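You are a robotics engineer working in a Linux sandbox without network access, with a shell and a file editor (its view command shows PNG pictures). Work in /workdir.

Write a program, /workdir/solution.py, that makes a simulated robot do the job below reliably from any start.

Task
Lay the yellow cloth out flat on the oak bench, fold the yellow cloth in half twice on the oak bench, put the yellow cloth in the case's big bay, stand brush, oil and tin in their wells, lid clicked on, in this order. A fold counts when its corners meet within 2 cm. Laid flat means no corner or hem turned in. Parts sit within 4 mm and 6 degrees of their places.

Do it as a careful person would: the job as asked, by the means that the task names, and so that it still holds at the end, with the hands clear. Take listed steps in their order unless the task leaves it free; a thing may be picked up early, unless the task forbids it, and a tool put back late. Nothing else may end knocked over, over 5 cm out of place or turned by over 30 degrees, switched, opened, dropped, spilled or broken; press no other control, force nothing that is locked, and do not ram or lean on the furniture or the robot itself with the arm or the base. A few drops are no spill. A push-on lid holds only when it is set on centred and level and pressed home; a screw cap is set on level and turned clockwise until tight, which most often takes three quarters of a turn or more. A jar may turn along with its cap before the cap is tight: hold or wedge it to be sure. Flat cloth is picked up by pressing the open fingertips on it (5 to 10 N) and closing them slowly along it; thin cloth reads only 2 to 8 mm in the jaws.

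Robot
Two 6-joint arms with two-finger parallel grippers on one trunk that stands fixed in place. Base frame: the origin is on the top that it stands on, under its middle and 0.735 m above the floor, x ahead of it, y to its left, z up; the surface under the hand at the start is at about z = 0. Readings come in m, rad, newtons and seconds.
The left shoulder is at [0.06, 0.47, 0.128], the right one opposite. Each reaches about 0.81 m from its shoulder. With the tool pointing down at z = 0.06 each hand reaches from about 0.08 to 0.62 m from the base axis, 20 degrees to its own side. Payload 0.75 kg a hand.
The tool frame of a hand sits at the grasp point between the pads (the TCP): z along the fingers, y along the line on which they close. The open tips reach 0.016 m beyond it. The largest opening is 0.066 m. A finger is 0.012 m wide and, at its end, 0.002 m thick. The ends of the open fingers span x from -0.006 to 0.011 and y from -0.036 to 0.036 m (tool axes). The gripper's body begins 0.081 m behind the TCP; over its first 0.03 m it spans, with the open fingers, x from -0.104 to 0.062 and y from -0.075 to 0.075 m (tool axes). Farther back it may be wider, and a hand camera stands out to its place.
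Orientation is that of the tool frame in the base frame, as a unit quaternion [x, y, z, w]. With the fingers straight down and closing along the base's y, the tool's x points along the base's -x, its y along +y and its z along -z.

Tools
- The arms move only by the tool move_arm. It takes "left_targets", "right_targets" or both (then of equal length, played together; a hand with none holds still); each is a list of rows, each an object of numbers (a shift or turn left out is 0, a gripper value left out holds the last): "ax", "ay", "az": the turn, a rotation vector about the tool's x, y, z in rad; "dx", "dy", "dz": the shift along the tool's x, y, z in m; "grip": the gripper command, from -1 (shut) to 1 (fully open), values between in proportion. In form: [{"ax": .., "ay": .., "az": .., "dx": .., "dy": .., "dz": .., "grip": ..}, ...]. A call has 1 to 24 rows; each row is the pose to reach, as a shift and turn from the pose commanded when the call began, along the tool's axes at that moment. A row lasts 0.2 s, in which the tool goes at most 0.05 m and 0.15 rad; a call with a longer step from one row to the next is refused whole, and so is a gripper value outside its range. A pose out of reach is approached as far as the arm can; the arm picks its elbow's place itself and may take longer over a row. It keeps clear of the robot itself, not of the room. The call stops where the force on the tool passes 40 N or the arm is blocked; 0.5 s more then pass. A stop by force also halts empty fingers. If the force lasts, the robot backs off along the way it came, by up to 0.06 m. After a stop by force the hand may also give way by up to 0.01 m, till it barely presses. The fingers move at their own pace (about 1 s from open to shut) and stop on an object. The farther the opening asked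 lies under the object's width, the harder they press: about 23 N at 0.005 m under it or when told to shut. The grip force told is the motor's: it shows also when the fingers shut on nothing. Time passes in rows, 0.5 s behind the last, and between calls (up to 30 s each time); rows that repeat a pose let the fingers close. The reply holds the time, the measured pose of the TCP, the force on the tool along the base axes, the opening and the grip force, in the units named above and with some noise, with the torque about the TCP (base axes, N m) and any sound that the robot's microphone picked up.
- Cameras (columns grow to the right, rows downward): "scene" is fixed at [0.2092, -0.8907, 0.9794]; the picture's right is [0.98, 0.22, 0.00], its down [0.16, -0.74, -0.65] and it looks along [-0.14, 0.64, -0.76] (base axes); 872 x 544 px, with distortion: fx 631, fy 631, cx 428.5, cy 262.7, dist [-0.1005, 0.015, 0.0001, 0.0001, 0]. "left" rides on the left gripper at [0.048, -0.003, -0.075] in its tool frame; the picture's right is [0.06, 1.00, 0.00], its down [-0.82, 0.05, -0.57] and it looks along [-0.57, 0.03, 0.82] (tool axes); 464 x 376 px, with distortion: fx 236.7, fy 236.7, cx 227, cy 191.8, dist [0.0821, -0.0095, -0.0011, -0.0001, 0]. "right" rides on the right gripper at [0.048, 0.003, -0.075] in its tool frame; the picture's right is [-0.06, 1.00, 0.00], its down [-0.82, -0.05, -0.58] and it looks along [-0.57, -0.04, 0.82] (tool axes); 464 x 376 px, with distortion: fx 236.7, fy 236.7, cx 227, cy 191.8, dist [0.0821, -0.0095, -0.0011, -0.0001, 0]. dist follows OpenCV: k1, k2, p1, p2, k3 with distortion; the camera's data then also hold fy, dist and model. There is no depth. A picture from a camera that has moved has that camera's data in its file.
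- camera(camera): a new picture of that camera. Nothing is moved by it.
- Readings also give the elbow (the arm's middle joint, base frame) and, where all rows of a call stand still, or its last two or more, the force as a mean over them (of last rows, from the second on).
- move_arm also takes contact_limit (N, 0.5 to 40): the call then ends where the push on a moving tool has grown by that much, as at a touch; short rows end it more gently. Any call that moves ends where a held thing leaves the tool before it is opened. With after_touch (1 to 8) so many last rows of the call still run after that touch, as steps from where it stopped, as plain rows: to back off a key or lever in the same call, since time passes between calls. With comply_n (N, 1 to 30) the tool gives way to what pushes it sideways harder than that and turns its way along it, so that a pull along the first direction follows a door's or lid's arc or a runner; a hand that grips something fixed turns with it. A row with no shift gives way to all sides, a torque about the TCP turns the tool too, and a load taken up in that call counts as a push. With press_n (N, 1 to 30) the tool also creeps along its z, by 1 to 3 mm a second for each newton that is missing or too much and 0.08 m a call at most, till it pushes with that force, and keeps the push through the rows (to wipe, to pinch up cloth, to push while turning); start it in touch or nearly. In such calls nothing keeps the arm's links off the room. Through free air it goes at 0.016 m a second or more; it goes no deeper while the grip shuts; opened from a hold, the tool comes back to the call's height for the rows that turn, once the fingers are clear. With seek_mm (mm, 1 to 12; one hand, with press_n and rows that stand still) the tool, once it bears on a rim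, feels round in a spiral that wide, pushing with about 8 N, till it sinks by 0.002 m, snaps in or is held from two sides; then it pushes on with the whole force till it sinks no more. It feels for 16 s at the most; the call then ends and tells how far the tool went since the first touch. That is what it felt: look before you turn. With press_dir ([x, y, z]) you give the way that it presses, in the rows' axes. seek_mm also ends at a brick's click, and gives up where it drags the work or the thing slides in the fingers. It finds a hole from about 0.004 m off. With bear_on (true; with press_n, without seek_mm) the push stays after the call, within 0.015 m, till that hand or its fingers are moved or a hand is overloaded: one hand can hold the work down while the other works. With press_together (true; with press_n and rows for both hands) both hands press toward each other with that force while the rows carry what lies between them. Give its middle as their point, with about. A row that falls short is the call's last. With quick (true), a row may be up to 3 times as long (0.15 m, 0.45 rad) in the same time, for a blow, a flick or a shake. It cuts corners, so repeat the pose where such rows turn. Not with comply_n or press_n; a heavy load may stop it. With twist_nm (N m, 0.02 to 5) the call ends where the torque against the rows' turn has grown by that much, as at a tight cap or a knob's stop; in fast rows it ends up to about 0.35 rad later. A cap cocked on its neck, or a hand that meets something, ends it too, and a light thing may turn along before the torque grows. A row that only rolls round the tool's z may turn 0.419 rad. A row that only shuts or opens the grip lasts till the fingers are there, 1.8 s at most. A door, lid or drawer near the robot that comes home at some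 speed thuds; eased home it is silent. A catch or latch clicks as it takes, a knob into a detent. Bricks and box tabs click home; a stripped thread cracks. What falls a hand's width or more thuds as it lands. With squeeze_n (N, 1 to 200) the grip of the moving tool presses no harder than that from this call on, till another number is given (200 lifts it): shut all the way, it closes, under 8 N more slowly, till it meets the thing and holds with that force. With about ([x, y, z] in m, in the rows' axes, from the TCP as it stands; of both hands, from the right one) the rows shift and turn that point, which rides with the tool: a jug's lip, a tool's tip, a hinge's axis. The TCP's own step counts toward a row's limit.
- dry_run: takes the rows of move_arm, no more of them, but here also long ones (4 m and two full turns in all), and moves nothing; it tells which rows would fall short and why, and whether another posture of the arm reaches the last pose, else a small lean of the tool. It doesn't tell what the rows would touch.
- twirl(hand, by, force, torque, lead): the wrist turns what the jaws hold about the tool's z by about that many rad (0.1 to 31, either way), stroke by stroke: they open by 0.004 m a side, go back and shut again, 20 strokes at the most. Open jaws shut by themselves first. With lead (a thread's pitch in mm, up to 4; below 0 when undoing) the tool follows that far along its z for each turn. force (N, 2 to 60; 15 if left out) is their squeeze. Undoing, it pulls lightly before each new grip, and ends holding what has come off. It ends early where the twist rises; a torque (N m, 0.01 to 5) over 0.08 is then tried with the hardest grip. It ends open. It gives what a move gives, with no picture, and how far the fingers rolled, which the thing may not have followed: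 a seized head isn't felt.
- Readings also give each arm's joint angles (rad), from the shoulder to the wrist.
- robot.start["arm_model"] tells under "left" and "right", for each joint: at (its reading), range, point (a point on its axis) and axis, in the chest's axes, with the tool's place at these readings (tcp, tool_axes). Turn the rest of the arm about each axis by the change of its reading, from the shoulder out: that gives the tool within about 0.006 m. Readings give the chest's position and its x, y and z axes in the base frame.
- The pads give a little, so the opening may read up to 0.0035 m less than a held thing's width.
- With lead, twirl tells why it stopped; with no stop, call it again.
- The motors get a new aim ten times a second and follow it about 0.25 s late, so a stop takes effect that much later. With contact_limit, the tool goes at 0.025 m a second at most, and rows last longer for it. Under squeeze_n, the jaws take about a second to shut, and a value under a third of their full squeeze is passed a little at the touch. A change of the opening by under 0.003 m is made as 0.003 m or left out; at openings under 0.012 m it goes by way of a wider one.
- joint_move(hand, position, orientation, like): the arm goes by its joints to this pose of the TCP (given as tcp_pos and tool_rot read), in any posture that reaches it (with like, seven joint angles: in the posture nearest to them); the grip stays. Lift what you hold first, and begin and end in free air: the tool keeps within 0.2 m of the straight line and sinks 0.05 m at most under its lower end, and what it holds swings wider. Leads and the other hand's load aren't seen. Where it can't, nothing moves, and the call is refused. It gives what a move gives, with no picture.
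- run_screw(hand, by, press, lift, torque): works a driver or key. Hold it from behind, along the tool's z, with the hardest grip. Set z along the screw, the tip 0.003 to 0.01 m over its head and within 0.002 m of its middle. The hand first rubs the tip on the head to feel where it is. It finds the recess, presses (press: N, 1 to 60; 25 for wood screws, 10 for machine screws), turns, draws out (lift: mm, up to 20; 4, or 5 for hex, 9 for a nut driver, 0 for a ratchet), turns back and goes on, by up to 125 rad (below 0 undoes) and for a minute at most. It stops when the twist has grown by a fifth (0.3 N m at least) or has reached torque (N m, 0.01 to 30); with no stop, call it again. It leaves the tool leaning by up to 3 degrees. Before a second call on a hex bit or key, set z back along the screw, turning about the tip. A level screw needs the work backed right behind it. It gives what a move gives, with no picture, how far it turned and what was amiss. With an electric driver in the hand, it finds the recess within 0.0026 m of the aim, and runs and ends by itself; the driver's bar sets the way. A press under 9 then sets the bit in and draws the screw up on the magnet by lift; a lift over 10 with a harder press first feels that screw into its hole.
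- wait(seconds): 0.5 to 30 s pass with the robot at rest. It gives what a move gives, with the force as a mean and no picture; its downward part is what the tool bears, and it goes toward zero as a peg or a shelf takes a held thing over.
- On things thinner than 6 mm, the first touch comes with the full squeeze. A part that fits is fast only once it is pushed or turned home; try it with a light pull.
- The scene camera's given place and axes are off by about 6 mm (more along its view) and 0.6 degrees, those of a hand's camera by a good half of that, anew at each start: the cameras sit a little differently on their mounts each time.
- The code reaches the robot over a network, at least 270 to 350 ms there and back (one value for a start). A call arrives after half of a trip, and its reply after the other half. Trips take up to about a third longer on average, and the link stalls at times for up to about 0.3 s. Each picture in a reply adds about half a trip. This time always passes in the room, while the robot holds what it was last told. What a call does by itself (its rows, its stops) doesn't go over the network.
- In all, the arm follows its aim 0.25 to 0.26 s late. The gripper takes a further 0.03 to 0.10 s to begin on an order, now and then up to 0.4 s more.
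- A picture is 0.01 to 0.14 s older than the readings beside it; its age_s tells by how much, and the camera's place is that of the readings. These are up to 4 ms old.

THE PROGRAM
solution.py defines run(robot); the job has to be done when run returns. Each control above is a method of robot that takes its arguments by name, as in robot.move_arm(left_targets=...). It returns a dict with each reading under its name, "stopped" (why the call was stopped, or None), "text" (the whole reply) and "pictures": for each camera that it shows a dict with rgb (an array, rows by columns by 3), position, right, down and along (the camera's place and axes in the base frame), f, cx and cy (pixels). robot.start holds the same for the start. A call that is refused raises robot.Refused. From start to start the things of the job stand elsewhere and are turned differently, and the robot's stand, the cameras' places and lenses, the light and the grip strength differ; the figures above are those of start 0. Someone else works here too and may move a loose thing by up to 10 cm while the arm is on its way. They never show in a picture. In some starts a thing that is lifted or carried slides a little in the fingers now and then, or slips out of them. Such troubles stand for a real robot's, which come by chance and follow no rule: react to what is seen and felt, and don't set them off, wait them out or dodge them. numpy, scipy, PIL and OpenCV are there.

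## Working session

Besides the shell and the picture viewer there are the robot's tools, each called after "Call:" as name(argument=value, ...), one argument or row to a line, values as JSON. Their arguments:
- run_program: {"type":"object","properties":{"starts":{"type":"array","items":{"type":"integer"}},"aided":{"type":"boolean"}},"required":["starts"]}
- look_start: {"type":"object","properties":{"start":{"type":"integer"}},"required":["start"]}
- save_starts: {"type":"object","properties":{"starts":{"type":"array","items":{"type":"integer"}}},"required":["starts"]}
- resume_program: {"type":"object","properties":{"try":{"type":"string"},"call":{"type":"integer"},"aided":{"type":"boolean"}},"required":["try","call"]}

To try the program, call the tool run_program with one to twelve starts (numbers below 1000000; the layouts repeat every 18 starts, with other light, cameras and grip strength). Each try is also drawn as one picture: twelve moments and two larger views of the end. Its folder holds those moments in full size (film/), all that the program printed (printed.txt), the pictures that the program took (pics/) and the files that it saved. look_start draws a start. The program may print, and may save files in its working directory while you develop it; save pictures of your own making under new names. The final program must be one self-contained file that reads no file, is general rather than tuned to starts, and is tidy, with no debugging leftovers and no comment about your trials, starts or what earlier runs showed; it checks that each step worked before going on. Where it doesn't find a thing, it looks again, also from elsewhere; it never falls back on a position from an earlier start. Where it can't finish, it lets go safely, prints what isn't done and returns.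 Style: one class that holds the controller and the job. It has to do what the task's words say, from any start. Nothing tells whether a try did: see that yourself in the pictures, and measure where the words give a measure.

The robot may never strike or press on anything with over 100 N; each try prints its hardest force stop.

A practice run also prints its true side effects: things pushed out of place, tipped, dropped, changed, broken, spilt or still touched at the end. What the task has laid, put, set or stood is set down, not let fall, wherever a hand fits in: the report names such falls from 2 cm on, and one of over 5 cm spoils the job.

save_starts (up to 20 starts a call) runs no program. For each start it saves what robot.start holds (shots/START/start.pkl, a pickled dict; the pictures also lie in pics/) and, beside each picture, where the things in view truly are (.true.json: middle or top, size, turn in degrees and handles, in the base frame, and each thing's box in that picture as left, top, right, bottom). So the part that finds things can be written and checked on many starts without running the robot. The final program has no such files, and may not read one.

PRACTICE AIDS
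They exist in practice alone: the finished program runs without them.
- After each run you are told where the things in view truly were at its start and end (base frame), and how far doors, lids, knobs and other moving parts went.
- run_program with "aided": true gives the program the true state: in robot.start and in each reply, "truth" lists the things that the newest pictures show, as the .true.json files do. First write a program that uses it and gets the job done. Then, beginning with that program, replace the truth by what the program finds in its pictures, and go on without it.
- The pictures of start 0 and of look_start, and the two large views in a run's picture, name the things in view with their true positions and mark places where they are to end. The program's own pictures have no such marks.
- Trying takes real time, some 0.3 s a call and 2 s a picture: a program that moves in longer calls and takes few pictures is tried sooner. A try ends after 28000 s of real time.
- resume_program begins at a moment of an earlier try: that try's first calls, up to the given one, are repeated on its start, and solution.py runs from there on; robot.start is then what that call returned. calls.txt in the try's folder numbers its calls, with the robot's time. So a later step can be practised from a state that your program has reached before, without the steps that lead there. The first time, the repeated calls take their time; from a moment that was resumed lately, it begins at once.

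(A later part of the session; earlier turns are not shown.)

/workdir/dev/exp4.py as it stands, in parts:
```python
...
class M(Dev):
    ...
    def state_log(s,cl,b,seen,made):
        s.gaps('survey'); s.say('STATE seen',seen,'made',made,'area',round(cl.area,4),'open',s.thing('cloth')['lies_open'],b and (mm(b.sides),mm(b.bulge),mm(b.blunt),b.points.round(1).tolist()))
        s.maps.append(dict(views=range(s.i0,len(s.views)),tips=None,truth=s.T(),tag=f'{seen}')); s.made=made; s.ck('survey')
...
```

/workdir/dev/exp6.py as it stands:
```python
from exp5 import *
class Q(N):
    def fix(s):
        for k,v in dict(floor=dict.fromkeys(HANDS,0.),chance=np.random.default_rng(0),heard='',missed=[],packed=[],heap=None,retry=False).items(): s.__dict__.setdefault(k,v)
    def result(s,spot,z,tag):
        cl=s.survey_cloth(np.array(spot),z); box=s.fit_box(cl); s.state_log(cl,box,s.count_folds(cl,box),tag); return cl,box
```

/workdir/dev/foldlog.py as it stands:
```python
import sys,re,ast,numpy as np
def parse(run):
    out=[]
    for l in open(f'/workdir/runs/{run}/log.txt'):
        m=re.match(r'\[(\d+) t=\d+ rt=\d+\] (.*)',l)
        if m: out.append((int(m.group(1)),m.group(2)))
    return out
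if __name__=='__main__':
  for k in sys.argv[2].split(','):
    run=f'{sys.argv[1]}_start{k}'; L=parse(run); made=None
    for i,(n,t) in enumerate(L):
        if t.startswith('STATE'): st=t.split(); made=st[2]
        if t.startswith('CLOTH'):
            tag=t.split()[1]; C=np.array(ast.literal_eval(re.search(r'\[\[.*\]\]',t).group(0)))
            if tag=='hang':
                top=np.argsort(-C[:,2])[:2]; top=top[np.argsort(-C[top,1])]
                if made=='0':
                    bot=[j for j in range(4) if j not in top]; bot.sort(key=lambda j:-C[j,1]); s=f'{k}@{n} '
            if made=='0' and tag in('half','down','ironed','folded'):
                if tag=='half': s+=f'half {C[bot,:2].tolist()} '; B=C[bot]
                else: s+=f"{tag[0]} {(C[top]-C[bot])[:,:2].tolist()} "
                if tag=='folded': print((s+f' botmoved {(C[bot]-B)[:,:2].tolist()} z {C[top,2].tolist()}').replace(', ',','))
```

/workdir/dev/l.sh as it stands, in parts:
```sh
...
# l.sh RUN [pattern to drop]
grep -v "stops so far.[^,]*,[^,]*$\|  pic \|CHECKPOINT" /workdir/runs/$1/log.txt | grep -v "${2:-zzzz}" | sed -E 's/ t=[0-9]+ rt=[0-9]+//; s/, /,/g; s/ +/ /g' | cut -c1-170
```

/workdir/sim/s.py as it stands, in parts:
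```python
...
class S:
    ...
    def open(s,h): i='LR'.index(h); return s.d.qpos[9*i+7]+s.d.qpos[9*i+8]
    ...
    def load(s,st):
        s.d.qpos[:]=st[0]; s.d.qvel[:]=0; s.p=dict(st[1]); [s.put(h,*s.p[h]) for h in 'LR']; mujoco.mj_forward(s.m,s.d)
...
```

```bash
cd /workdir; for f in $(grep -l "GAPS bay" runs/*/log.txt); do echo $f; grep -B14 "GAPS bay" $f | grep "GAPS" | cut -c1-170 | tail -4; done 2>/dev/null | tail -70
```

```text
runs/029_start14/log.txt
[146 t=321 rt=320] GAPS hang [(0, 1, 133), (1, 3, 88)]
[150 t=330 rt=357] GAPS bay [(0, 1, 130), (1, 3, 70), (2, 3, 118)]
runs/039_start7/log.txt
[164 t=355 rt=255] GAPS pinched [(0, 1, 27), (0, 2, 29), (0, 3, 36), (1, 2, 19), (1, 3, 17), (2, 3, 10)]
[165 t=358 rt=276] GAPS over [(0, 1, 28), (0, 2, 25), (0, 3, 36), (1, 2, 18), (1, 3, 16), (2, 3, 13)]
[167 t=363 rt=304] GAPS in [(0, 1, 16), (0, 2, 17), (0, 3, 36), (1, 2, 15), (1, 3, 25), (2, 3, 23)]
[169 t=367 rt=320] GAPS bay [(0, 1, 16), (0, 2, 18), (0, 3, 35), (1, 2, 15), (1, 3, 24), (2, 3, 23)]
runs/040_start13/log.txt
[350 t=792 rt=2171] GAPS folded [(0, 1, 10), (0, 2, 11), (0, 3, 11), (1, 2, 10), (1, 3, 20), (2, 3, 17)]
[354 t=801 rt=2184] GAPS survey [(0, 1, 10), (0, 2, 11), (0, 3, 11), (1, 2, 10), (1, 3, 20), (2, 3, 17)]
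[364 t=831 rt=2273] GAPS bay [(0, 3, 5), (1, 2, 10)]
runs/040_start15/log.txt
[158 t=335 rt=968] GAPS folded [(0, 1, 14), (0, 2, 21), (0, 3, 8), (1, 2, 16), (1, 3, 9), (2, 3, 18)]
[162 t=343 rt=979] GAPS survey [(0, 1, 14), (0, 2, 21), (0, 3, 8), (1, 2, 16), (1, 3, 9), (2, 3, 18)]
[172 t=370 rt=1067] GAPS bay [(0, 1, 14), (0, 2, 16), (0, 3, 14), (1, 2, 21), (1, 3, 11), (2, 3, 22)]
runs/040_start20/log.txt
[150 t=320 rt=1007] GAPS folded [(0, 2, 14), (0, 3, 14), (2, 3, 26)]
[157 t=337 rt=1029] GAPS survey [(0, 2, 14), (0, 3, 14), (2, 3, 26)]
[166 t=359 rt=1118] GAPS bay [(0, 2, 16), (0, 3, 6), (2, 3, 10)]
runs/040_start22/log.txt
[225 t=468 rt=1254] GAPS folded [(0, 1, 21), (0, 2, 23), (0, 3, 28), (1, 2, 11), (1, 3, 12), (2, 3, 6)]
[229 t=476 rt=1266] GAPS survey [(0, 1, 21), (0, 2, 23), (0, 3, 28), (1, 2, 11), (1, 3, 12), (2, 3, 6)]
[239 t=504 rt=1356] GAPS bay [(0, 1, 33), (0, 2, 31), (0, 3, 34), (1, 2, 19), (1, 3, 13), (2, 3, 8)]
runs/046_start13/log.txt
[152 t=334 rt=225] GAPS survey [(0, 1, 20), (0, 2, 28), (0, 3, 20), (1, 2, 16), (1, 3, 12), (2, 3, 9)]
[158 t=350 rt=269] GAPS raised [(0, 1, 17), (0, 2, 27), (0, 3, 20), (1, 2, 15), (1, 3, 9), (2, 3, 9)]
[161 t=358 rt=306] GAPS in [(0, 1, 8), (2, 3, 33)]
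[163 t=362 rt=317] GAPS bay [(0, 1, 8), (2, 3, 33)]
runs/048_start13/log.txt
[158 t=350 rt=50] GAPS raised [(0, 1, 17), (0, 2, 26), (0, 3, 20), (1, 2, 14), (1, 3, 9), (2, 3, 7)]
[161 t=358 rt=91] GAPS in [(0, 1, 15), (0, 2, 37), (0, 3, 23), (1, 2, 30), (1, 3, 20), (2, 3, 19)]
[163 t=362 rt=106] GAPS bay [(0, 1, 15), (0, 2, 37), (0, 3, 23), (1, 2, 30), (1, 3, 20), (2, 3, 19)]
runs/052_start12/log.txt
[316 t=686 rt=1598] GAPS raised [(0, 1, 61), (0, 2, 48), (0, 3, 58), (1, 2, 15), (1, 3, 18), (2, 3, 19)]
[319 t=694 rt=1649] GAPS in [(0, 1, 68), (0, 2, 38), (0, 3, 49), (1, 2, 40), (1, 3, 28), (2, 3, 23)]
[321 t=698 rt=1663] GAPS bay [(0, 1, 68), (0, 2, 38), (0, 3, 50), (1, 2, 39), (1, 3, 28), (2, 3, 23)]
runs/071_start13/log.txt
[169 t=345 rt=449] GAPS survey [(0, 1, 8), (0, 2, 20), (0, 3, 28), (1, 2, 18), (1, 3, 26), (2, 3, 11)]
[175 t=362 rt=510] GAPS raised [(0, 1, 20), (0, 2, 18), (0, 3, 23), (1, 2, 6), (1, 3, 14), (2, 3, 8)]
[178 t=370 rt=564] GAPS in [(0, 1, 15), (0, 2, 29), (0, 3, 25), (1, 2, 17), (1, 3, 17), (2, 3, 7)]
[180 t=374 rt=580] GAPS bay [(0, 1, 13), (0, 2, 29), (0, 3, 24), (1, 2, 18), (1, 3, 16), (2, 3, 9)]
```

```bash
cd /workdir/dev; python3 fold1.py 073 1 | cut -c1-200; cat /tmp/r3.py | head -40
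```

```text
1 @ 92 pre [[184,-115,1],[489,-112,8],[497,190,14],[189,187,1]]
   L c3 tip-grip [0,0,-4] grip-bot [-33,-7] top-bot: open [-23,-3,2] rel [-16,-3,3] end [-17,-2,12] bot [325,198,15] [325,198,15] [337,202,15] [342,204,1] ['1944] [ 0.015 -0.004] False 1.18']
   R c0 tip-grip [0,-2,-7] grip-bot [-7,25] top-bot: open [8,19,8] rel [13,16,6] end [18,15,2] bot [324,-101,8] [324,-101,8] [308,-97,9] [311,-98,8] [' -0.0968] [0.007 0.021] True 2.1']
10 @ 95 pre [[178,-112,1],[482,-108,9],[496,192,11],[192,190,10]]
   L c3 tip-grip [-2,-1,9] grip-bot [-46,-6] top-bot: open [-34,8,1] rel [-34,8,1] end [-35,9,9] bot [335,189,12] [335,189,12] [344,191,11] [345,194,1] ['1893] [ 0.021 -0.009] False 1.43']
   R c0 tip-grip [0,-2,-4] grip-bot [-13,28] top-bot: open [-4,32,-3] rel [12,28,0] end [20,16,-4] bot [314,-105,9] [314,-105,9] [306,-103,9] [306,-105,10] ['03 -0.1033] [0. 0.011] True 2.41']
10 @ 303 pre [[139,-111,4],[148,182,9],[452,186,1],[440,-92,1]]
   L c1 tip-grip [-3,0,5] grip-bot [-26,-18] top-bot: open [-17,-13,11] rel [-7,-18,10] end [-2,-18,10] bot [322,190,1] [322,190,1] [327,192,1] [328,192,1] ['0.192 ] [-0.008 -0. ] False 2.14']
   R c0 tip-grip [3,4,9] grip-bot [-24,-2] top-bot: open [-11,-16,22] rel [-12,-16,23] end [-12,-24,12] bot [319,-84,1] [317,-85,1] [314,-85,1] [319,-89,1] ['-0.0898] [-0.001 0.019] True 2.5']
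11 @ 159 pre [[453,-116,12],[449,192,1],[143,196,2],[143,-107,1]]
   L c2 tip-grip [9,-6,10] grip-bot [-35,-17] top-bot: open [-14,-10,20] rel [-14,-10,20] end [-9,0,8] bot [328,190,1] [328,190,1] [328,190,1] [329,194,1] ['1902] [ 0.005 -0.005] False 1.48']
   R c3 tip-grip [0,-4,-1] grip-bot [-27,27] top-bot: open [-15,15,10] rel [-15,15,10] end [-16,15,10] bot [323,-115,12] [323,-115,12] [325,-116,11] [329,-117,2] ['0.1081] [0.004 0.003] False 1.61']
16 @ 166 pre [[435,211,1],[445,-103,1],[145,-113,4],[132,191,23]]
   L c3 tip-grip [-13,9,24] grip-bot [-36,-19] top-bot: open [-26,1,30] rel [-7,9,0] end [1,8,0] bot [315,200,1] [319,202,1] [328,198,1] [328,199,1] ['2005] [ 0.002 -0.008] False 1.76']
   R c2 tip-grip [-2,-2,-4] grip-bot [-19,34] top-bot: open [-10,36,21] rel [-5,34,20] end [8,19,10] bot [323,-110,1] [314,-109,1] [317,-111,1] [317,-112,1] ['-0.1 ] [-0.011 0.006] False 1.68']
2 @ 91 pre [[180,-112,2],[488,-109,3],[492,195,7],[190,186,9]]
   L c3 tip-grip [-2,1,8] grip-bot [-14,-37] top-bot: open [3,-23,8] rel [3,-23,8] end [5,-22,8] bot [333,188,7] [333,189,7] [327,190,2] [326,190,2] ['.1833] [ 0.017 -0.018] True 1.44']
   R c0 tip-grip [-5,4,-5] grip-bot [-10,7] top-bot: open [-7,15,9] rel [3,8,17] end [7,-7,9] bot [320,-110,3] [317,-110,3] [322,-116,6] [326,-116,2] [' -0.1115] [-0. 0.009] False 1.76']
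5 @ 96 pre [[150,192,5],[135,-113,6],[450,-124,3],[454,170,9]]
   L c0 tip-grip [-14,7,18] grip-bot [6,-25] top-bot: open [16,-9,9] rel [17,-9,7] end [18,-9,0] bot [342,155,9] [342,155,9] [319,152,11] [321,155,9] ['.1459] [ 0.023 -0.036] True 1.58']
   R c1 tip-grip [-7,5,4] grip-bot [-31,-1] top-bot: open [-27,-9,7] rel [-27,-9,7] end [-26,-8,5] bot [316,-134,3] [316,-134,3] [341,-139,3] [341,-141,5] ['134 ] [ 0.008 -0.004] False 1.77']
6 @ 131 pre [[452,-115,1],[453,182,5],[147,200,5],[145,-108,1]]
   L c2 tip-grip [4,-1,1] grip-bot [-42,0] top-bot: open [-24,12,25] rel [-21,14,21] end [-18,18,9] bot [343,167,4] [343,167,5] [350,169,6] [351,177,1] ['.1619] [ 0.013 -0.03 ] True 2.75']
   R c3 tip-grip [2,-3,-3] grip-bot [-26,37] top-bot: open [-22,32,12] rel [-22,32,13] end [-24,34,10] bot [326,-131,1] [325,-130,1] [321,-131,1] [318,-127,1] ['0.1081] [0.006 0.001] False 1.62']
import sys; sys.path.insert(0,'/workdir/dev'); sys.path.insert(0,'/workdir')
from fake import *
from exp6 import *
os.chdir('/workdir/tmp')
F=Fake(13); ck='/workdir/runs/040_start13/ck_87.pkl'
r=pickle.load(open(ck,'rb'))['reading']; F.r.update({k:v for k,v in r.items() if k not in('text','stopped','pictures')}); F.start.update(F.r)
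s=Q(F,ck); s.fix(); s.heap=None; s.sight_tip=lambda h,b:b.point; s.holds_cloth=lambda *h:True
op=s.pair
def pair(*a,**k):
    P=op(*a,**k); s.say('PAIR',[mm(P[h][0]) for h in HANDS],[P[h][1][:2,2].round(2).tolist() for h in HANDS],mm([hands_gap(*P.values())]+[room_gap(*p) for p in P.values()]),[round(float(s.slack(h,*P[h])),2) for h in HANDS]); return P
s.pair=pair
for k,C in ((0,[[.19,-.108],[.5,-.1],[.492,.204],[.182,.202]]),(0,[[.135,-.122],[.445,-.122],[.445,.19],[.135,.19]]),(1,[[.18,-.108],[.335,-.104],[.328,.204],[.172,.202]])):
  C=np.array(C); box=SimpleNamespace(corners=C,tips=C)
  t=time.time(); p=s.plan_fold(FOLDS[k],box)
  if p: s.fold(FOLDS[k],p)
  print(time.time()-t)
print(''.join(l[:170] for l in open('log.txt') if 'PLAN' in l or 'tight' in l or 'PAIR' in l))
```

```bash
cd /workdir; for f in runs/040_start*/log.txt runs/052_start*/log.txt; do echo -n "$(dirname $f | cut -d/ -f2): "; grep "GAPS folded" $f | sed -E 's/.*folded //; s/[ ]//g; s/\(([0-3]),([0-3]),/\1\2:/g; s/\)//g' | tr '\n' ' '; echo; done; cat dev/parts_052/45_fold.py | head -120; grep -n "FOLDS\|LAY_\|FOLD_" -A2 dev/parts_052/00_head.py
```

```text
040_start13: [01:15,23:13] [03:16,12:9] [01:10,02:11,03:11,12:10,13:20,23:17] 
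040_start14: [03:9,12:16] [01:8,23:6] 
040_start15: [03:12,12:16] [01:14,02:21,03:8,12:16,13:9,23:18] 
040_start2: [01:16,23:13] 
040_start20: [01:19,23:19] [02:14,03:14,23:26] 
040_start21: [03:8,12:10] 
040_start22: [01:18,23:18] [01:21,02:23,03:28,12:11,13:12,23:6] 
040_start3: [03:18,12:13] 
040_start4: [03:43,12:29] 
040_start7: [03:14,12:7] 
052_start1: 
052_start11: 
052_start12: [01:8,23:8] [01:61,02:50,03:58,12:14,13:17,23:18] 
052_start13: [03:6,12:9] [01:43,02:41,03:35,12:37,13:40,23:9] [03:11,12:24] [01:24,02:27,03:22,12:25,13:17,23:38] 
052_start14: [03:9,12:12] 
052_start2: [01:21,23:30] 
052_start3: [03:5,12:21] [01:24,02:12,03:5,12:22,13:26,23:15] 
052_start4: [03:11,12:14] 
052_start5: 
052_start6: [01:16,23:18] [01:35,02:17,03:25,12:31,13:22,23:20] 
    # ------------------------------------------------------------------ folding

    def plan_first_fold(self, box):
        """How the hands take the two far corners of the flat cloth, or None."""
        ends = [box.tips[np.argmax(box.tips @ [1, side])] for side in (1, -1)]
        inward = heading(ends[0] - ends[1]) + np.pi / 2
        plans = [(0.8 * (left + right), self.plan_bites([cloth_tip(ends[0], inward + np.pi / 4 + left),
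                                                         cloth_tip(ends[1], inward - np.pi / 4 - right)], (1, -1)))
                 for left, right in product((0.0, 0.25, 0.5), repeat=2)]
        return min((plan for plan in plans if plan[1]), key=lambda plan: plan[0] + plan[1].cost, default=(0, None))[1]

    def plan_second_fold(self, box):
        """How the hands take the right end of the folded strip, at its open corners and at its fold; or None."""
        far, near = (np.argmax(box.tips @ way) for way in ([1, -1], [-1, -1]))
        inward = heading(box.corners[far] - box.corners[near]) + np.pi / 2
        plans = [(0.8 * (left + right), self.plan_bites([cloth_tip(box.tips[far], inward + 0.65 + left, layers=2),
                                                         cloth_tip(box.tips[near], inward - 0.7 + right, layers=2)], (1, -1)))
                 for left, right in product((0.0, 0.2), (0.0, 0.25))]
        return min((plan for plan in plans if plan[1]), key=lambda plan: plan[0] + plan[1].cost, default=(0, None))[1]

    def corner_ahead(self, view, side, line, z):
        """The left (`side` 1) or right (-1) corner of the cloth that lies on the bench beyond x = `line`, or None."""
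        cloth = self.map_cloth([view], z)
        if cloth is None or (cloth.outline[:, 0] > line).sum() < 30:
            return None
        reach = np.where(cloth.outline[:, 0] > line, cloth.outline @ [1.0, side], -np.inf)
        corner = cloth.outline[reach.argmax()]
        around = project(view, edge_ring(at(corner, z), 0.006, 12)[0])
        seen = in_picture(view, around).all() and sample(view.robot, around).max() < 0.5
        angle = tip_angles(cloth.outline, 14)[reach.argmax()]
        self.note("corner", view.camera, side, corner, seen, angle)
        return corner if seen and angle < 2.5 else None

    def lay_lower_half(self, fold, yaws):
        """Draw the hanging cloth backwards over the bench; returns its trailing corners if they lie well."""
        looking = {"left": -fold.looking, "right": fold.looking}
        stages = [(0.37, 0.34, 0.0), (0.32, 0.3, 0.0), (0.25, 0.27, 0.0), (0.18, 0.25, 0.3), (0.09, 0.205, 0.7),
                  (0.0, 0.15, 1.0), (0.035, 0.14, 1.0)]
        self.move_pair(*[self.pair(np.add(fold.back, [x, 0.0]), fold.span, z,
                                   {hand: yaws[hand] + share * (looking[hand] - yaws[hand]) for hand in HANDS},
                                   lean=np.array([0.2 * share, 0.0])) for x, z, share in stages], step=0.02)
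        self.call("wait", seconds=0.5)
        views = [self.look(hand) for hand in HANDS]
        self.gaps('half')
        sighted = [[self.corner_ahead(view, side, fold.back[0] + 0.1, LAYER * fold.layers) for view in views[::side]]
                   for side in (1, -1)]
        for left, right in product(*sighted):
            if left is not None and right is not None and abs(norm(left - right) - fold.width) < 0.025:
                return np.array([left, right])
        return None

    def took_all(self, bites):
        """Raise the pinched edge to see that no layer stays on the bench; if one does, put the edge back."""
        left, right = bites.left, bites.right
        middle, yaws = (left.grip + right.grip) / 2, {"left": left.yaw, "right": right.yaw}
        span, angle = norm(left.grip - right.grip), heading(left.grip - right.grip)
        inward = along(angle + np.pi / 2)
        self.move_pair(self.pair(middle + 0.025 * inward, span, 0.06, yaws, angle), step=0.015)
        self.C("raised")
        if self.holds_cloth(*HANDS) and not self.left_behind("left", left) and not self.left_behind("right", right):
            return True
        self.move_pair(*[self.pair(middle, span, z, yaws, angle) for z in (0.03, 0.012)], step=0.015)
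        self.let_go_flat(left.layers, -inward, CORNER_SPOTS)
        return False

    def fold(self, fold, bites):
        """Hang the cloth from an edge, lay its lower half down backwards and its upper half forwards onto it.

        Returns the corners beneath, which the held ones were put on, or None.
        """
        if not self.take(bites):
            return None
        if fold.layers > 1 and not self.took_all(bites):
            return None
        swing = wrap(np.pi / 2 - heading(bites.left.grip - bites.right.grip))
        yaws = {"left": bites.left.yaw + swing, "right": bites.right.yaw + swing}
        self.hang(bites, np.add(fold.back, [0.3, 0.0]), fold.span, yaws)
        self.gaps('hang')
        for tries_left in (2, 1, 0):
            corners = self.lay_lower_half(fold, yaws)
            if corners is not None or not tries_left or not self.holds_cloth(*HANDS):
                break
            self.move_pair(*[self.pair(np.add(fold.back, [x, 0.0]), fold.span, z, yaws) for x, z in ((0.12, 0.28), (0.25, 0.35))])
        if corners is None or not self.holds_cloth(*HANDS):
            self.move_pair(self.pair(np.add(fold.back, [0.0, 0.0]), fold.span, 0.012, yaws), step=0.02)
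            self.let_go(*HANDS)
            return None
        angle = heading(corners[0] - corners[1])
        forward = along(angle - np.pi / 2)
        start = np.add(fold.back, [0.035, 0.0])
        target = corners[0] - fold.inset[0] * forward - (fold.inset[1] + fold.span / 2) * along(angle)
        turned = {hand: yaw + angle - np.pi / 2 for hand, yaw in yaws.items()}
        self.move_pair(*[self.pair(start + share * (target - start), fold.span, z, turned,
                                   np.pi / 2 + min(1, 2 * share) * (angle - np.pi / 2))
                         for share, z in ((0.35, 0.125), (0.6, 0.1), (0.82, 0.06), (0.96, 0.03))], step=0.02)
        self.move_pair(self.pair(target, fold.span, 0.008 + 2 * LAYER * fold.layers, turned, angle), step=0.01)
        self.gaps('down'); self.st('left'); self.st('right')
        held = self.holds_cloth(*HANDS)
        self.let_go_flat(2 * fold.layers, forward, CORNER_SPOTS)
        self.gaps('folded')
        return corners if held else None

    def count_folds(self, cloth, box):
        """How often the cloth lies folded, going by its outline; None unless it is flat or neatly folded."""
        if box is None:
            return None
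        short, long = sorted((box.sides[::2], box.sides[1::2]), key=sum)
        if short.min() > 0.29 and cloth.area > 0.089 and box.bulge < 0.012:
            return 0 if (box.blunt < np.where(box.points < 2.05, 0.028, 0.016)).all() else None
        if long.min() > 0.29 and 0.135 < short.min() and short.max() < 0.175 and box.bulge < 0.014:
            return 1
        if box.sides.min() > 0.13 and box.sides.max() < 0.185 and box.bulge < 0.02:
            return 2
        return None

    def pack_cloth(self):
        """Lay the cloth flat, fold it twice and put it in the bay, starting over where a step has gone wrong."""
        made, spot = None, None
        for _ in range(ROUNDS):
            cloth = self.survey_cloth(spot, 0.003 + LAYER * (made or 0))
42:RELAY_SPOTS = ((0.22, -0.02), (0.3, 0.0), (0.2, 0.06), (0.3, 0.05))  # which both hands reach
43-
44-# The case in its own frame: x points from the wells to the big bay.
--
73:LAY_NEAR = ((0.55, 0.335), (0.52, 0.3), (0.39, 0.25), (0.31, 0.19), (0.22, 0.09), (0.17, 0.025), (0.145, 0.011))
74:LAY_FAR = ((0.11, 0.335), (0.125, 0.3), (0.25, 0.252), (0.32, 0.19), (0.405, 0.09), (0.45, 0.025), (0.475, 0.011))
75-CORNER_SPOTS = ((0.004, 0.004), (0.016, 0.012))  # where a released corner is pressed flat, forward and outward of the pinch
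76-# The folds: layers held, distance between the hands, where they turn back, the cloth's width, and how far the left hand ends
--
79:FOLDS = (SimpleNamespace(layers=1, span=0.278, back=(0.145, 0.11), width=0.305, looking=1.35, inset=(0.025, 0.006)),
80-         SimpleNamespace(layers=2, span=0.114, back=(0.15, -0.035), width=0.15, looking=0.8, inset=(0.042, 0.015)))
81-
```

```bash
cd /workdir; for f in runs/040_start{13,15,22} runs/052_start{13,3,6} runs/071_start13 runs/073_start{2,5,11}; do echo "$f"; grep "CLOTH folded\|CLOTH bay" $f/log.txt | sed -E 's/ t=[0-9]+ rt=[0-9]+//; s/, /,/g' | cut -c1-130; done; python3 - <<'E'
import json,glob
d=json.load(open(glob.glob('/workdir/shots/*/pics/*scene.true.json')[0]))
for t in (d if isinstance(d,list) else d.get('things',d)):
    if 'cloth' in str(t)[:80]: print(t)
E
```

```text
runs/040_start13
[114] CLOTH folded [[350,-64,1],[354,-50,6],[319,250,8],[330,246,1]] 0.5 0.017
[323] CLOTH folded [[351,-58,1],[335,254,8],[327,252,4],[347,-45,11]] 0.51 0.013
[350] CLOTH folded [[349,61,11],[350,63,1],[340,63,4],[344,62,21]] 0.25 0.021
[364] CLOTH bay [[452,-312,1],[347,-41,7],[356,-45,3],[454,-313,6]] 0.39 0.04
runs/040_start15
[127] CLOTH folded [[334,215,6],[329,-91,1],[326,-81,14],[328,221,15]] 0.5 0.015
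[158] CLOTH folded [[361,38,1],[347,34,3],[349,38,19],[353,41,1]] 0.26 0.019
[172] CLOTH bay [[396,-260,45],[393,-262,31],[380,-261,48],[395,-251,34]] 0.24 0.048
runs/040_start22
[198] CLOTH folded [[341,215,1],[335,230,9],[337,-76,14],[338,-89,1]] 0.51 0.014
[225] CLOTH folded [[363,39,4],[351,57,1],[351,57,12],[345,60,12]] 0.26 0.019
[239] CLOTH bay [[394,-281,36],[395,-248,31],[391,-253,49],[395,-247,44]] 0.24 0.049
runs/052_start13
[255] CLOTH folded [[320,275,1],[331,-27,1],[336,-22,8],[319,281,4]] 0.5 0.016
[291] CLOTH folded [[348,33,10],[305,29,2],[319,63,9],[328,62,6]] 0.28 0.029
[502] CLOTH folded [[349,-45,13],[331,251,11],[352,258,1],[349,-45,2]] 0.5 0.014
[539] CLOTH folded [[318,49,17],[320,31,1],[342,44,4],[304,38,3]] 0.26 0.02
runs/052_start3
[179] CLOTH folded [[347,12,12],[307,307,7],[328,308,4],[348,8,15]] 0.51 0.016
[212] CLOTH folded [[335,-13,13],[322,4,1],[342,-6,6],[334,-18,11]] 0.27 0.02
runs/052_start6
[512] CLOTH folded [[338,287,5],[331,272,4],[340,-15,18],[346,-18,1]] 0.47 0.03
[546] CLOTH folded [[345,62,2],[310,57,3],[338,55,17],[328,43,3]] 0.26 0.017
runs/071_start13
[121] CLOTH folded [[333,-82,7],[339,-99,7],[314,200,3],[315,203,3]] 0.5 0.014
[165] CLOTH folded [[327,-109,3],[335,-107,5],[330,-90,9],[330,-85,19]] 0.27 0.023
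[180] CLOTH bay [[353,-357,6],[358,-345,6],[367,-333,17],[362,-340,21]] 0.26 0.03
runs/073_start2
[113] CLOTH folded [[333,-123,11],[326,-116,2],[326,190,2],[331,168,10]] 0.5 0.018
[158] CLOTH folded [[331,-121,4],[323,-111,1],[333,-110,12],[340,-109,2]] 0.27 0.027
runs/073_start5
[119] CLOTH folded [[339,146,9],[315,-149,10],[341,-141,5],[321,155,9]] 0.51 0.017
[163] CLOTH folded [[332,-171,2],[313,-138,3],[340,-136,4],[273,-48,8]] 0.27 0.024
runs/073_start11
[181] CLOTH folded [[329,-117,2],[329,194,1],[320,194,9],[313,-102,12]] 0.52 0.013
[222] CLOTH folded [[330,-106,2],[186,7,34],[297,-136,32],[314,-94,10]] 0.25 0.034
{'name': 'yellow cloth', 'centre': [0.19, 0.047, 0.019], 'corners': [[0.148, -0.05, 0.02], [0.285, 0.034, 0.017], [0.238, 0.2, 0.001], [0.087, 0.043, 0.001]], 'top_z': 0.07, 'own_corners': [[0.139, 0.078, 0.001], [0.138, -0.014, 0.001], [0.257, 0.028, 0.001], [0.238, 0.2, 0.001]], 'lies_open': 0.28, 'box': [434, 198, 517, 262]}
```

```bash
cd /workdir/dev; python3 stat2.py 073 | cut -c1-260; for k in 0 9 6; do echo == $k; grep "CLOTH survey\|STATE\|pinch \|CLOTH span\|EARS" ../runs/073_start$k/log.txt | sed -E 's/ t=[0-9]+ rt=[0-9]+//; s/, /,/g; s/ +/ /g; s/STATE seen//; s/yaw.*tilt//' | grep -v "EARS\|span" | cut -c1-120 | head -34; done
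```

```text
0 |@7 30 s194:c0-53,c3+4 |@41 90 s275:c1+3,c2+18 |@76 97 b[3,14,6,17] s271:c1+6,c2+19 |@112 97 b[16,3,20,4] FLIP s251:c1+7,c2+12 |@147 78 s273:c0-8,c1-9 |@191 91E[1] b[1,14,15,6] s299:c0+12,c1-30 |@225 93E[1] b[40,6,16,11] s278:c0-3,c3-5 |@260 98E[0, 1] b[22,7
1 |@7 33 s222:c0-43,c3-6 |@44 95E[0] b[12,22,10,3] s277:c1+0,c2+17 |@81 98 S0 b[2,12,7,8] F[23,20] |@123 46 S1 s279:c0+10,c1-6,c2+5,c3+11 |@156 48 S1 miss s255: |@202 42 s247:c0-9,c1+0,c2-15,c3+9 |@235 42 s233: |@268 41 s293:c0-6,c2-7,c3+13 |@302 42
10 |@10 31 s177:c3+1 |@46 84 s276:c1+1,c2+18 |@84 98 S0 b[0,15,4,15] F[25,37] |@124 51 S1 s272: |@158 52 S1 s251:c0-25,c1-9,c2-7,c3+12 |@197 45 s235:c1-30 |@223 41 s269:c0+7,c3+3 |@256 91E[0, 3] b[11,10,14,9] s267:c0+11,c1+10 |@292 94 S0 b[4,15,8,12] F[29,20] 
11 |@7 34 s202:c3-9 |@40 81 s215:c1-14,c2+17 |@73 90 s294:c2+12,c3-3 |@113 93E[1] b[3,12,7,23] s273:c2+16,c3-2 |@148 97 S0 b[7,7,5,9] F[24,12] |@187 52 S1 F[53,21,50] |@226 25 |@233 25 |@240 25 |@247 25 |@254 25 |@261 25 |@268 25 |@275 25 |@282 25 |@289 25 |@2
16 |@10 29 s346:c1-11,c3-12 |@47 39 s271:c0-4,c1-13 |@84 83 s278:c0-7,c1-29 |@119 77 s276:c2+9,c3+34 |@155 97 S0 b[8,0,9,7] F[8,22] |@195 50 S1 s273: |@230 48 S1 s244:c0-17,c1-31,c2-11,c3-12 |@258 46 S1 s265: |@293 46
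17 |@10 31 s287:c1-30,c3+14 |@54 49 s197:c1-12,c2-6 |@84 61 s209:c0-15,c3+17 |@113 81 s279:c2+19,c3+3 |@152 95 b[8,3,9,7] s276:c1+29,c2-20 |@177 23 |@191 19 s209:c0+9,c1-56 |@228 55 s342:c0+18,c2-11 |@258 47 s203:c0-26,c3+4 |@288 90
2 |@7 30 s169:c3-2 |@39 73 s277:c1-11,c2+14 |@79 97 S0 b[16,1,11,4] F[13,23] |@123 50 F[13,13,15,14,17,12] |@162 27 S2 |@169 27 S2 |@176 27 S2 |@183 27 S2 |@190 27 S2 |@197 27 S2 |@204 27 S2 |@211 27 S2 |@218 27 S2 |@225 27 S2 |@232 27 S2 |@239 27 S2 |@246 27 
5 |@10 33 s230:c2-13,c3+6 |@47 95 b[1,5,24,14] s278:c0+9,c1+7 |@85 98 S0 b[4,8,12,4] F[20,27] |@128 51 F[38,35,27,98,110] |@167 27 S2 |@174 27 S2 |@181 27 S2 |@188 27 S2 |@195 27 S2 |@202 27 S2 |@209 27 S2 |@216 27 S2 |@223 27 S2 |@230 27 S2 |@237 27 S2 |@244 
6 |@10 32 s340:c1-8,c3-4 |@47 47 s240:c1+26,c2-6 |@79 81 s276:c2+10,c3-3 |@114 98 S0 b[10,5,9,4] miss F[42,26] |@163 52 S1 s282: |@197 47 s266:c2-19,c3+13 |@233 95E[2, 3] b[9,10,27,26] s278:c0+20,c1+16 |@269 97E[3] b[4,23,9,4] FLIP s263:c0+7,c1+19 |@300 77
7 
8 |@10 34 |@22 34 |@38 35 s328:c2-41 |@78 30 s265:c2+0 |@110 67 s243:c2+20,c3+0 |@142 73 s184:c0+6,c1-55 |@173 73 s210:c2-16,c3+9 |@202 78 s217:c0+25,c1-2 |@233 77 s195:c2-3,c3+19 |@262 77 s196:c0+27,c1+7 |@290 76
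9 |@10 37 miss miss s342:c1+10,c3-6 |@60 33 s208:c1+9,c2+3 |@89 89 s277:c0-8,c3-4 |@126 96E[1] b[6,11,23,6] s268:c2+15,c3+0 |@163 98E[1] b[2,9,8,23] FLIP s247:c2+14,c3+8 |@195 72 s269:c2+20,c3-29 |@230 78 s262:c1-6,c2+20 |@269 90 s258:c1+14,c2+4 |@309 98E[1] b
== 0
[7] CLOTH survey [[242,120,5],[179,42,1],[315,1,1],[354,211,1]] 0.3 0.061
[7]  None made None area 0.0267 open 0.3 ([106,237,138,215],41,[0,20,30,5],[2.3,2.9,2.9,1.7])
[13] pinch left [0.3554 0.2105]  0.0 True 0.0023
[20] pinch right [0.1846 0.1366]  0.3 True 0.002
[41] CLOTH survey [[208,-60,1],[448,-138,10],[442,168,4],[145,140,6]] 0.9 0.033
[41]  None made None area 0.089 open 0.9 ([283,305,312,313],39,[20,45,8,4],[1.9,2.8,2.1,2.0])
[46] pinch left [0.4437 0.1669]  0.0 True 0.0016
[52] pinch right [ 0.4531 -0.1366]  0.0 True 0.002
[76] CLOTH survey [[177,-110,7],[483,-107,9],[494,193,9],[192,186,8]] 0.97 0.01
[76]  None made None area 0.0973 open 0.97 ([313,318,309,313],8,[3,14,6,17],[1.8,2.0,1.8,2.7])
[81] pinch left [0.4953 0.1915]  0.0 True 0.0016
[87] pinch right [ 0.4879 -0.1054]  0.0 True 0.0016
[112] CLOTH survey [[186,-122,6],[488,-112,7],[499,186,7],[197,175,8]] 0.97 0.011
[112]  None made None area 0.0972 open 0.97 ([314,312,318,310],11,[16,3,20,4],[2.5,1.7,2.1,1.9])
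[117] pinch left [0.5002 0.1855]  0.0 True 0.0016
[123] pinch right [ 0.4908 -0.1073]  0.0 True 0.0016
[147] CLOTH survey [[357,-122,1],[136,-101,1],[108,154,1],[410,159,8]] 0.78 0.037
[147]  None made None area 0.0761 open 0.78 ([237,271,284,329],38,[9,1,29,28],[2.1,1.6,3.1,2.2])
[153] pinch left [ 0.152 -0.1148]  0.15 True 0.0029
[160] pinch right [ 0.3567 -0.1229]  0.0 True 0.0014
[191] CLOTH survey [[127,-115,1],[148,163,1],[401,223,2],[422,-79,8]] 0.91 0.023
[191]  None made None area 0.0899 open 0.91 ([324,320,310,260],7,[1,14,15,6],[1.6,2.0,2.4,2.0])
[197] pinch left [0.1376 0.1863]  0.0 True 0.0025
[203] pinch right [ 0.1266 -0.1146]  0.0 True 0.0014
[225] CLOTH survey [[133,-102,2],[140,176,1],[390,255,1],[429,-45,8]] 0.93 0.035
[225]  None made None area 0.0924 open 0.93 ([319,319,307,292],33,[40,6,16,11],[2.5,2.0,2.4,2.2])
[230] pinch left [ 0.1357 -0.1018]  0.0 True 0.0016
[236] pinch right [ 0.4328 -0.0467]  0.0 True 0.0025
[260] CLOTH survey [[142,196,1],[425,167,17],[442,-128,3],[144,-99,5]] 0.98 0.017
[260]  None made None area 0.0974 open 0.98 ([314,313,314,317],12,[22,7,25,5],[2.8,2.1,3.0,1.8])
[265] pinch left [0.1419 0.1934]  0.0 True 0.0016
[271] pinch right [ 0.1309 -0.0756]  0.0 True 0.002
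[296] CLOTH survey [[140,187,5],[425,161,18],[446,-134,3],[143,-109,2]] 0.99 0.018
[296]  None made None area 0.0981 open 0.99 ([317,313,314,317],15,[20,7,27,2],[2.3,2.1,3.0,1.8])
== 9
[10] CLOTH survey [[166,58,1],[142,-66,7],[296,-7,1],[281,181,1]] 0.37 0.069
[10]  None made None area 0.0354 open 0.37 ([142,252,174,217],28,[5,8,28,9],[2.6,2.5,2.6,1.9])
[17] pinch left [0.2822 0.1838]  0.0 True 0.0015
[23] pinch right [ 0.146 -0.0606]  0.0 False 0.0004
[29] pinch right [ 0.1709 -0.0673]  0.0 False 0.0
[35] pinch right [ 0.1835 -0.0637]  0.0 True 0.0022
[60] CLOTH survey [[156,23,1],[147,-114,10],[289,35,1],[153,239,5]] 0.33 0.034
[60]  None made None area 0.0304 open 0.33 ([410,245,48,185],64,[10,31,15,5],[2.4,2.4,3.0,3.1])
[65] pinch left [0.3091 0.0422]  0.0 True 0.0019
[71] pinch right [ 0.1518 -0.1098]  0.0 True 0.0022
[89] CLOTH survey [[198,-107,1],[492,-101,5],[534,135,1],[240,199,1]] 0.89 0.03
[89]  None made None area 0.0887 open 0.89 ([290,285,301,323],23,[8,27,7,13],[1.9,2.4,1.8,2.5])
[94] pinch left [0.2526 0.208 ]  0.0 True 0.0019
[100] pinch right [ 0.1954 -0.0965]  0.0 True 0.0015
[126] CLOTH survey [[144,-117,1],[437,-101,14],[446,189,1],[143,191,1]] 0.96 0.021
[126]  None made None area 0.0961 open 0.96 ([315,319,312,303],13,[6,11,23,6],[2.1,2.5,2.4,1.9])
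[131] pinch left [0.4477 0.1902]  0.0 True 0.0015
[137] pinch right [0.1518 0.1946]  0.6 True 0.0019
[163] CLOTH survey [[450,-118,1],[437,176,13],[142,189,4],[144,-114,1]] 0.98 0.017
[163]  None made None area 0.0964 open 0.98 ([314,307,316,311],14,[2,9,8,23],[1.8,2.6,2.1,2.7])
[168] pinch left [0.1463 0.1935]  0.0 True 0.0015
[174] pinch right [ 0.1611 -0.1141]  0.0 True 0.0015
[195] CLOTH survey [[281,-144,8],[249,151,3],[488,185,13],[433,-91,2]] 0.72 0.033
[195]  None made None area 0.0718 open 0.72 ([331,212,287,263],20,[27,12,2,4],[2.6,2.3,2.1,1.7])
[200] pinch left [0.4978 0.1856]  0.15 True 0.0015
[206] pinch right [ 0.5026 -0.091 ]  0.15 True 0.0022
[230] CLOTH survey [[275,-163,8],[224,129,3],[466,184,28],[423,-100,1]] 0.78 0.028
[230]  None made None area 0.0778 open 0.78 ([326,233,305,272],13,[25,10,6,2],[2.7,2.3,2.4,1.9])
[235] pinch left [0.4795 0.1844]  0.0 True 0.0037
[241] pinch right [0.2194 0.0961]  0.15 True 0.0019
[269] CLOTH survey [[394,-138,7],[120,-69,8],[137,199,3],[422,161,9]] 0.9 0.022
[269]  None made None area 0.089 open 0.9 ([268,318,306,309],10,[11,10,13,7],[2.2,2.3,2.4,1.8])
[274] pinch left [0.1391 0.1996]  0.0 True 0.0022
[280] pinch right [ 0.1182 -0.0682]  0.0 True 0.0019
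== 6
[10] CLOTH survey [[282,65,1],[224,-8,1],[347,-29,1],[393,160,1]] 0.32 0.046
[10]  None made None area 0.0295 open 0.32 ([124,206,179,221],35,[3,3,16,27],[3.0,1.7,2.7,1.9])
[17] pinch left [0.3873 0.1623]  0.0 True 0.0017
[24] pinch right [ 0.2245 -0.0517]  0.0 True 0.0025
[47] CLOTH survey [[335,77,1],[140,-82,21],[361,19,1],[172,239,5]] 0.47 0.034
[47]  None made None area 0.0448 open 0.47 ([234,129,233,430],76,[7,14,1,59],[2.1,3.1,3.1,2.5])
[52] pinch left [0.3547 0.0219]  0.0 True 0.0017
[58] pinch right [ 0.1374 -0.091 ]  -0.15 True 0.0092
[79] CLOTH survey [[292,-83,1],[526,-119,1],[491,172,1],[195,103,1]] 0.81 0.04
[79]  None made None area 0.0804 open 0.81 ([261,281,285,317],13,[12,18,7,7],[2.0,2.5,2.8,2.1])
[84] pinch left [0.4893 0.1724]  0.0 True 0.0019
[90] pinch right [0.194 0.1051]  0.15 True 0.0021
[114] CLOTH survey [[452,-115,1],[453,182,5],[147,200,5],[145,-108,1]] 0.98 0.018
[114]  0 made None area 0.0959 open 0.98 ([309,301,313,319],11,[10,5,9,4],[2.5,2.1,2.0,1.8])
[119] pinch left [0.1419 0.1999]  0.0 False 0.0
[125] pinch left [0.144 0.1977]  0.0 True 0.0023
[131] pinch right [ 0.1381 -0.1031]  0.0 True 0.0019
[163] CLOTH survey [[318,-127,1],[351,177,1],[333,195,10],[294,-93,11]] 0.52 0.017
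[163]  1 made 1 area 0.0499 open 0.52 ([154,329,159,319],14,[0,3,21,2],[1.9,2.0,1.9,1.9])
[169] pinch left [0.1916 0.2022]  0.0 True 0.0021
[176] pinch right [ 0.1576 -0.1052]  0.0 True 0.0023
[197] CLOTH survey [[265,-124,1],[298,155,1],[281,198,4],[271,-86,14]] 0.47 0.028
[197]  None made None area 0.0456 open 0.47 ([321,149,326,135],15,[2,2,15,3],[1.9,1.8,1.9,1.6])
[202] pinch left [0.2769 0.1996]  0.0 True 0.0023
[208] pinch right [ 0.2764 -0.115 ]  0.0 True 0.0021
[233] CLOTH survey [[241,-134,16],[210,166,16],[476,183,1],[515,-93,18]] 0.95 0.018
[233]  None made None area 0.0939 open 0.95 ([310,300,315,315],19,[9,10,27,26],[1.9,2.1,2.5,2.4])
[238] pinch left [0.2023 0.163 ]  0.0 True 0.0019
[244] pinch right [ 0.235 -0.1306]  -0.3 True 0.0017
[269] CLOTH survey [[145,-111,13],[152,193,14],[461,188,3],[435,-100,19]] 0.97 0.019
[269]  None made None area 0.0973 open 0.97 ([306,316,315,318],10,[4,23,9,4],[1.8,3.1,2.0,2.0])
[274] pinch left [0.1506 0.1981]  0.0 True 0.0021
[280] pinch right [ 0.1374 -0.1072]  0.0 True 0.0019
[300] CLOTH survey [[473,-79,15],[490,191,32],[242,204,5],[242,-77,1]] 0.77 0.034
```

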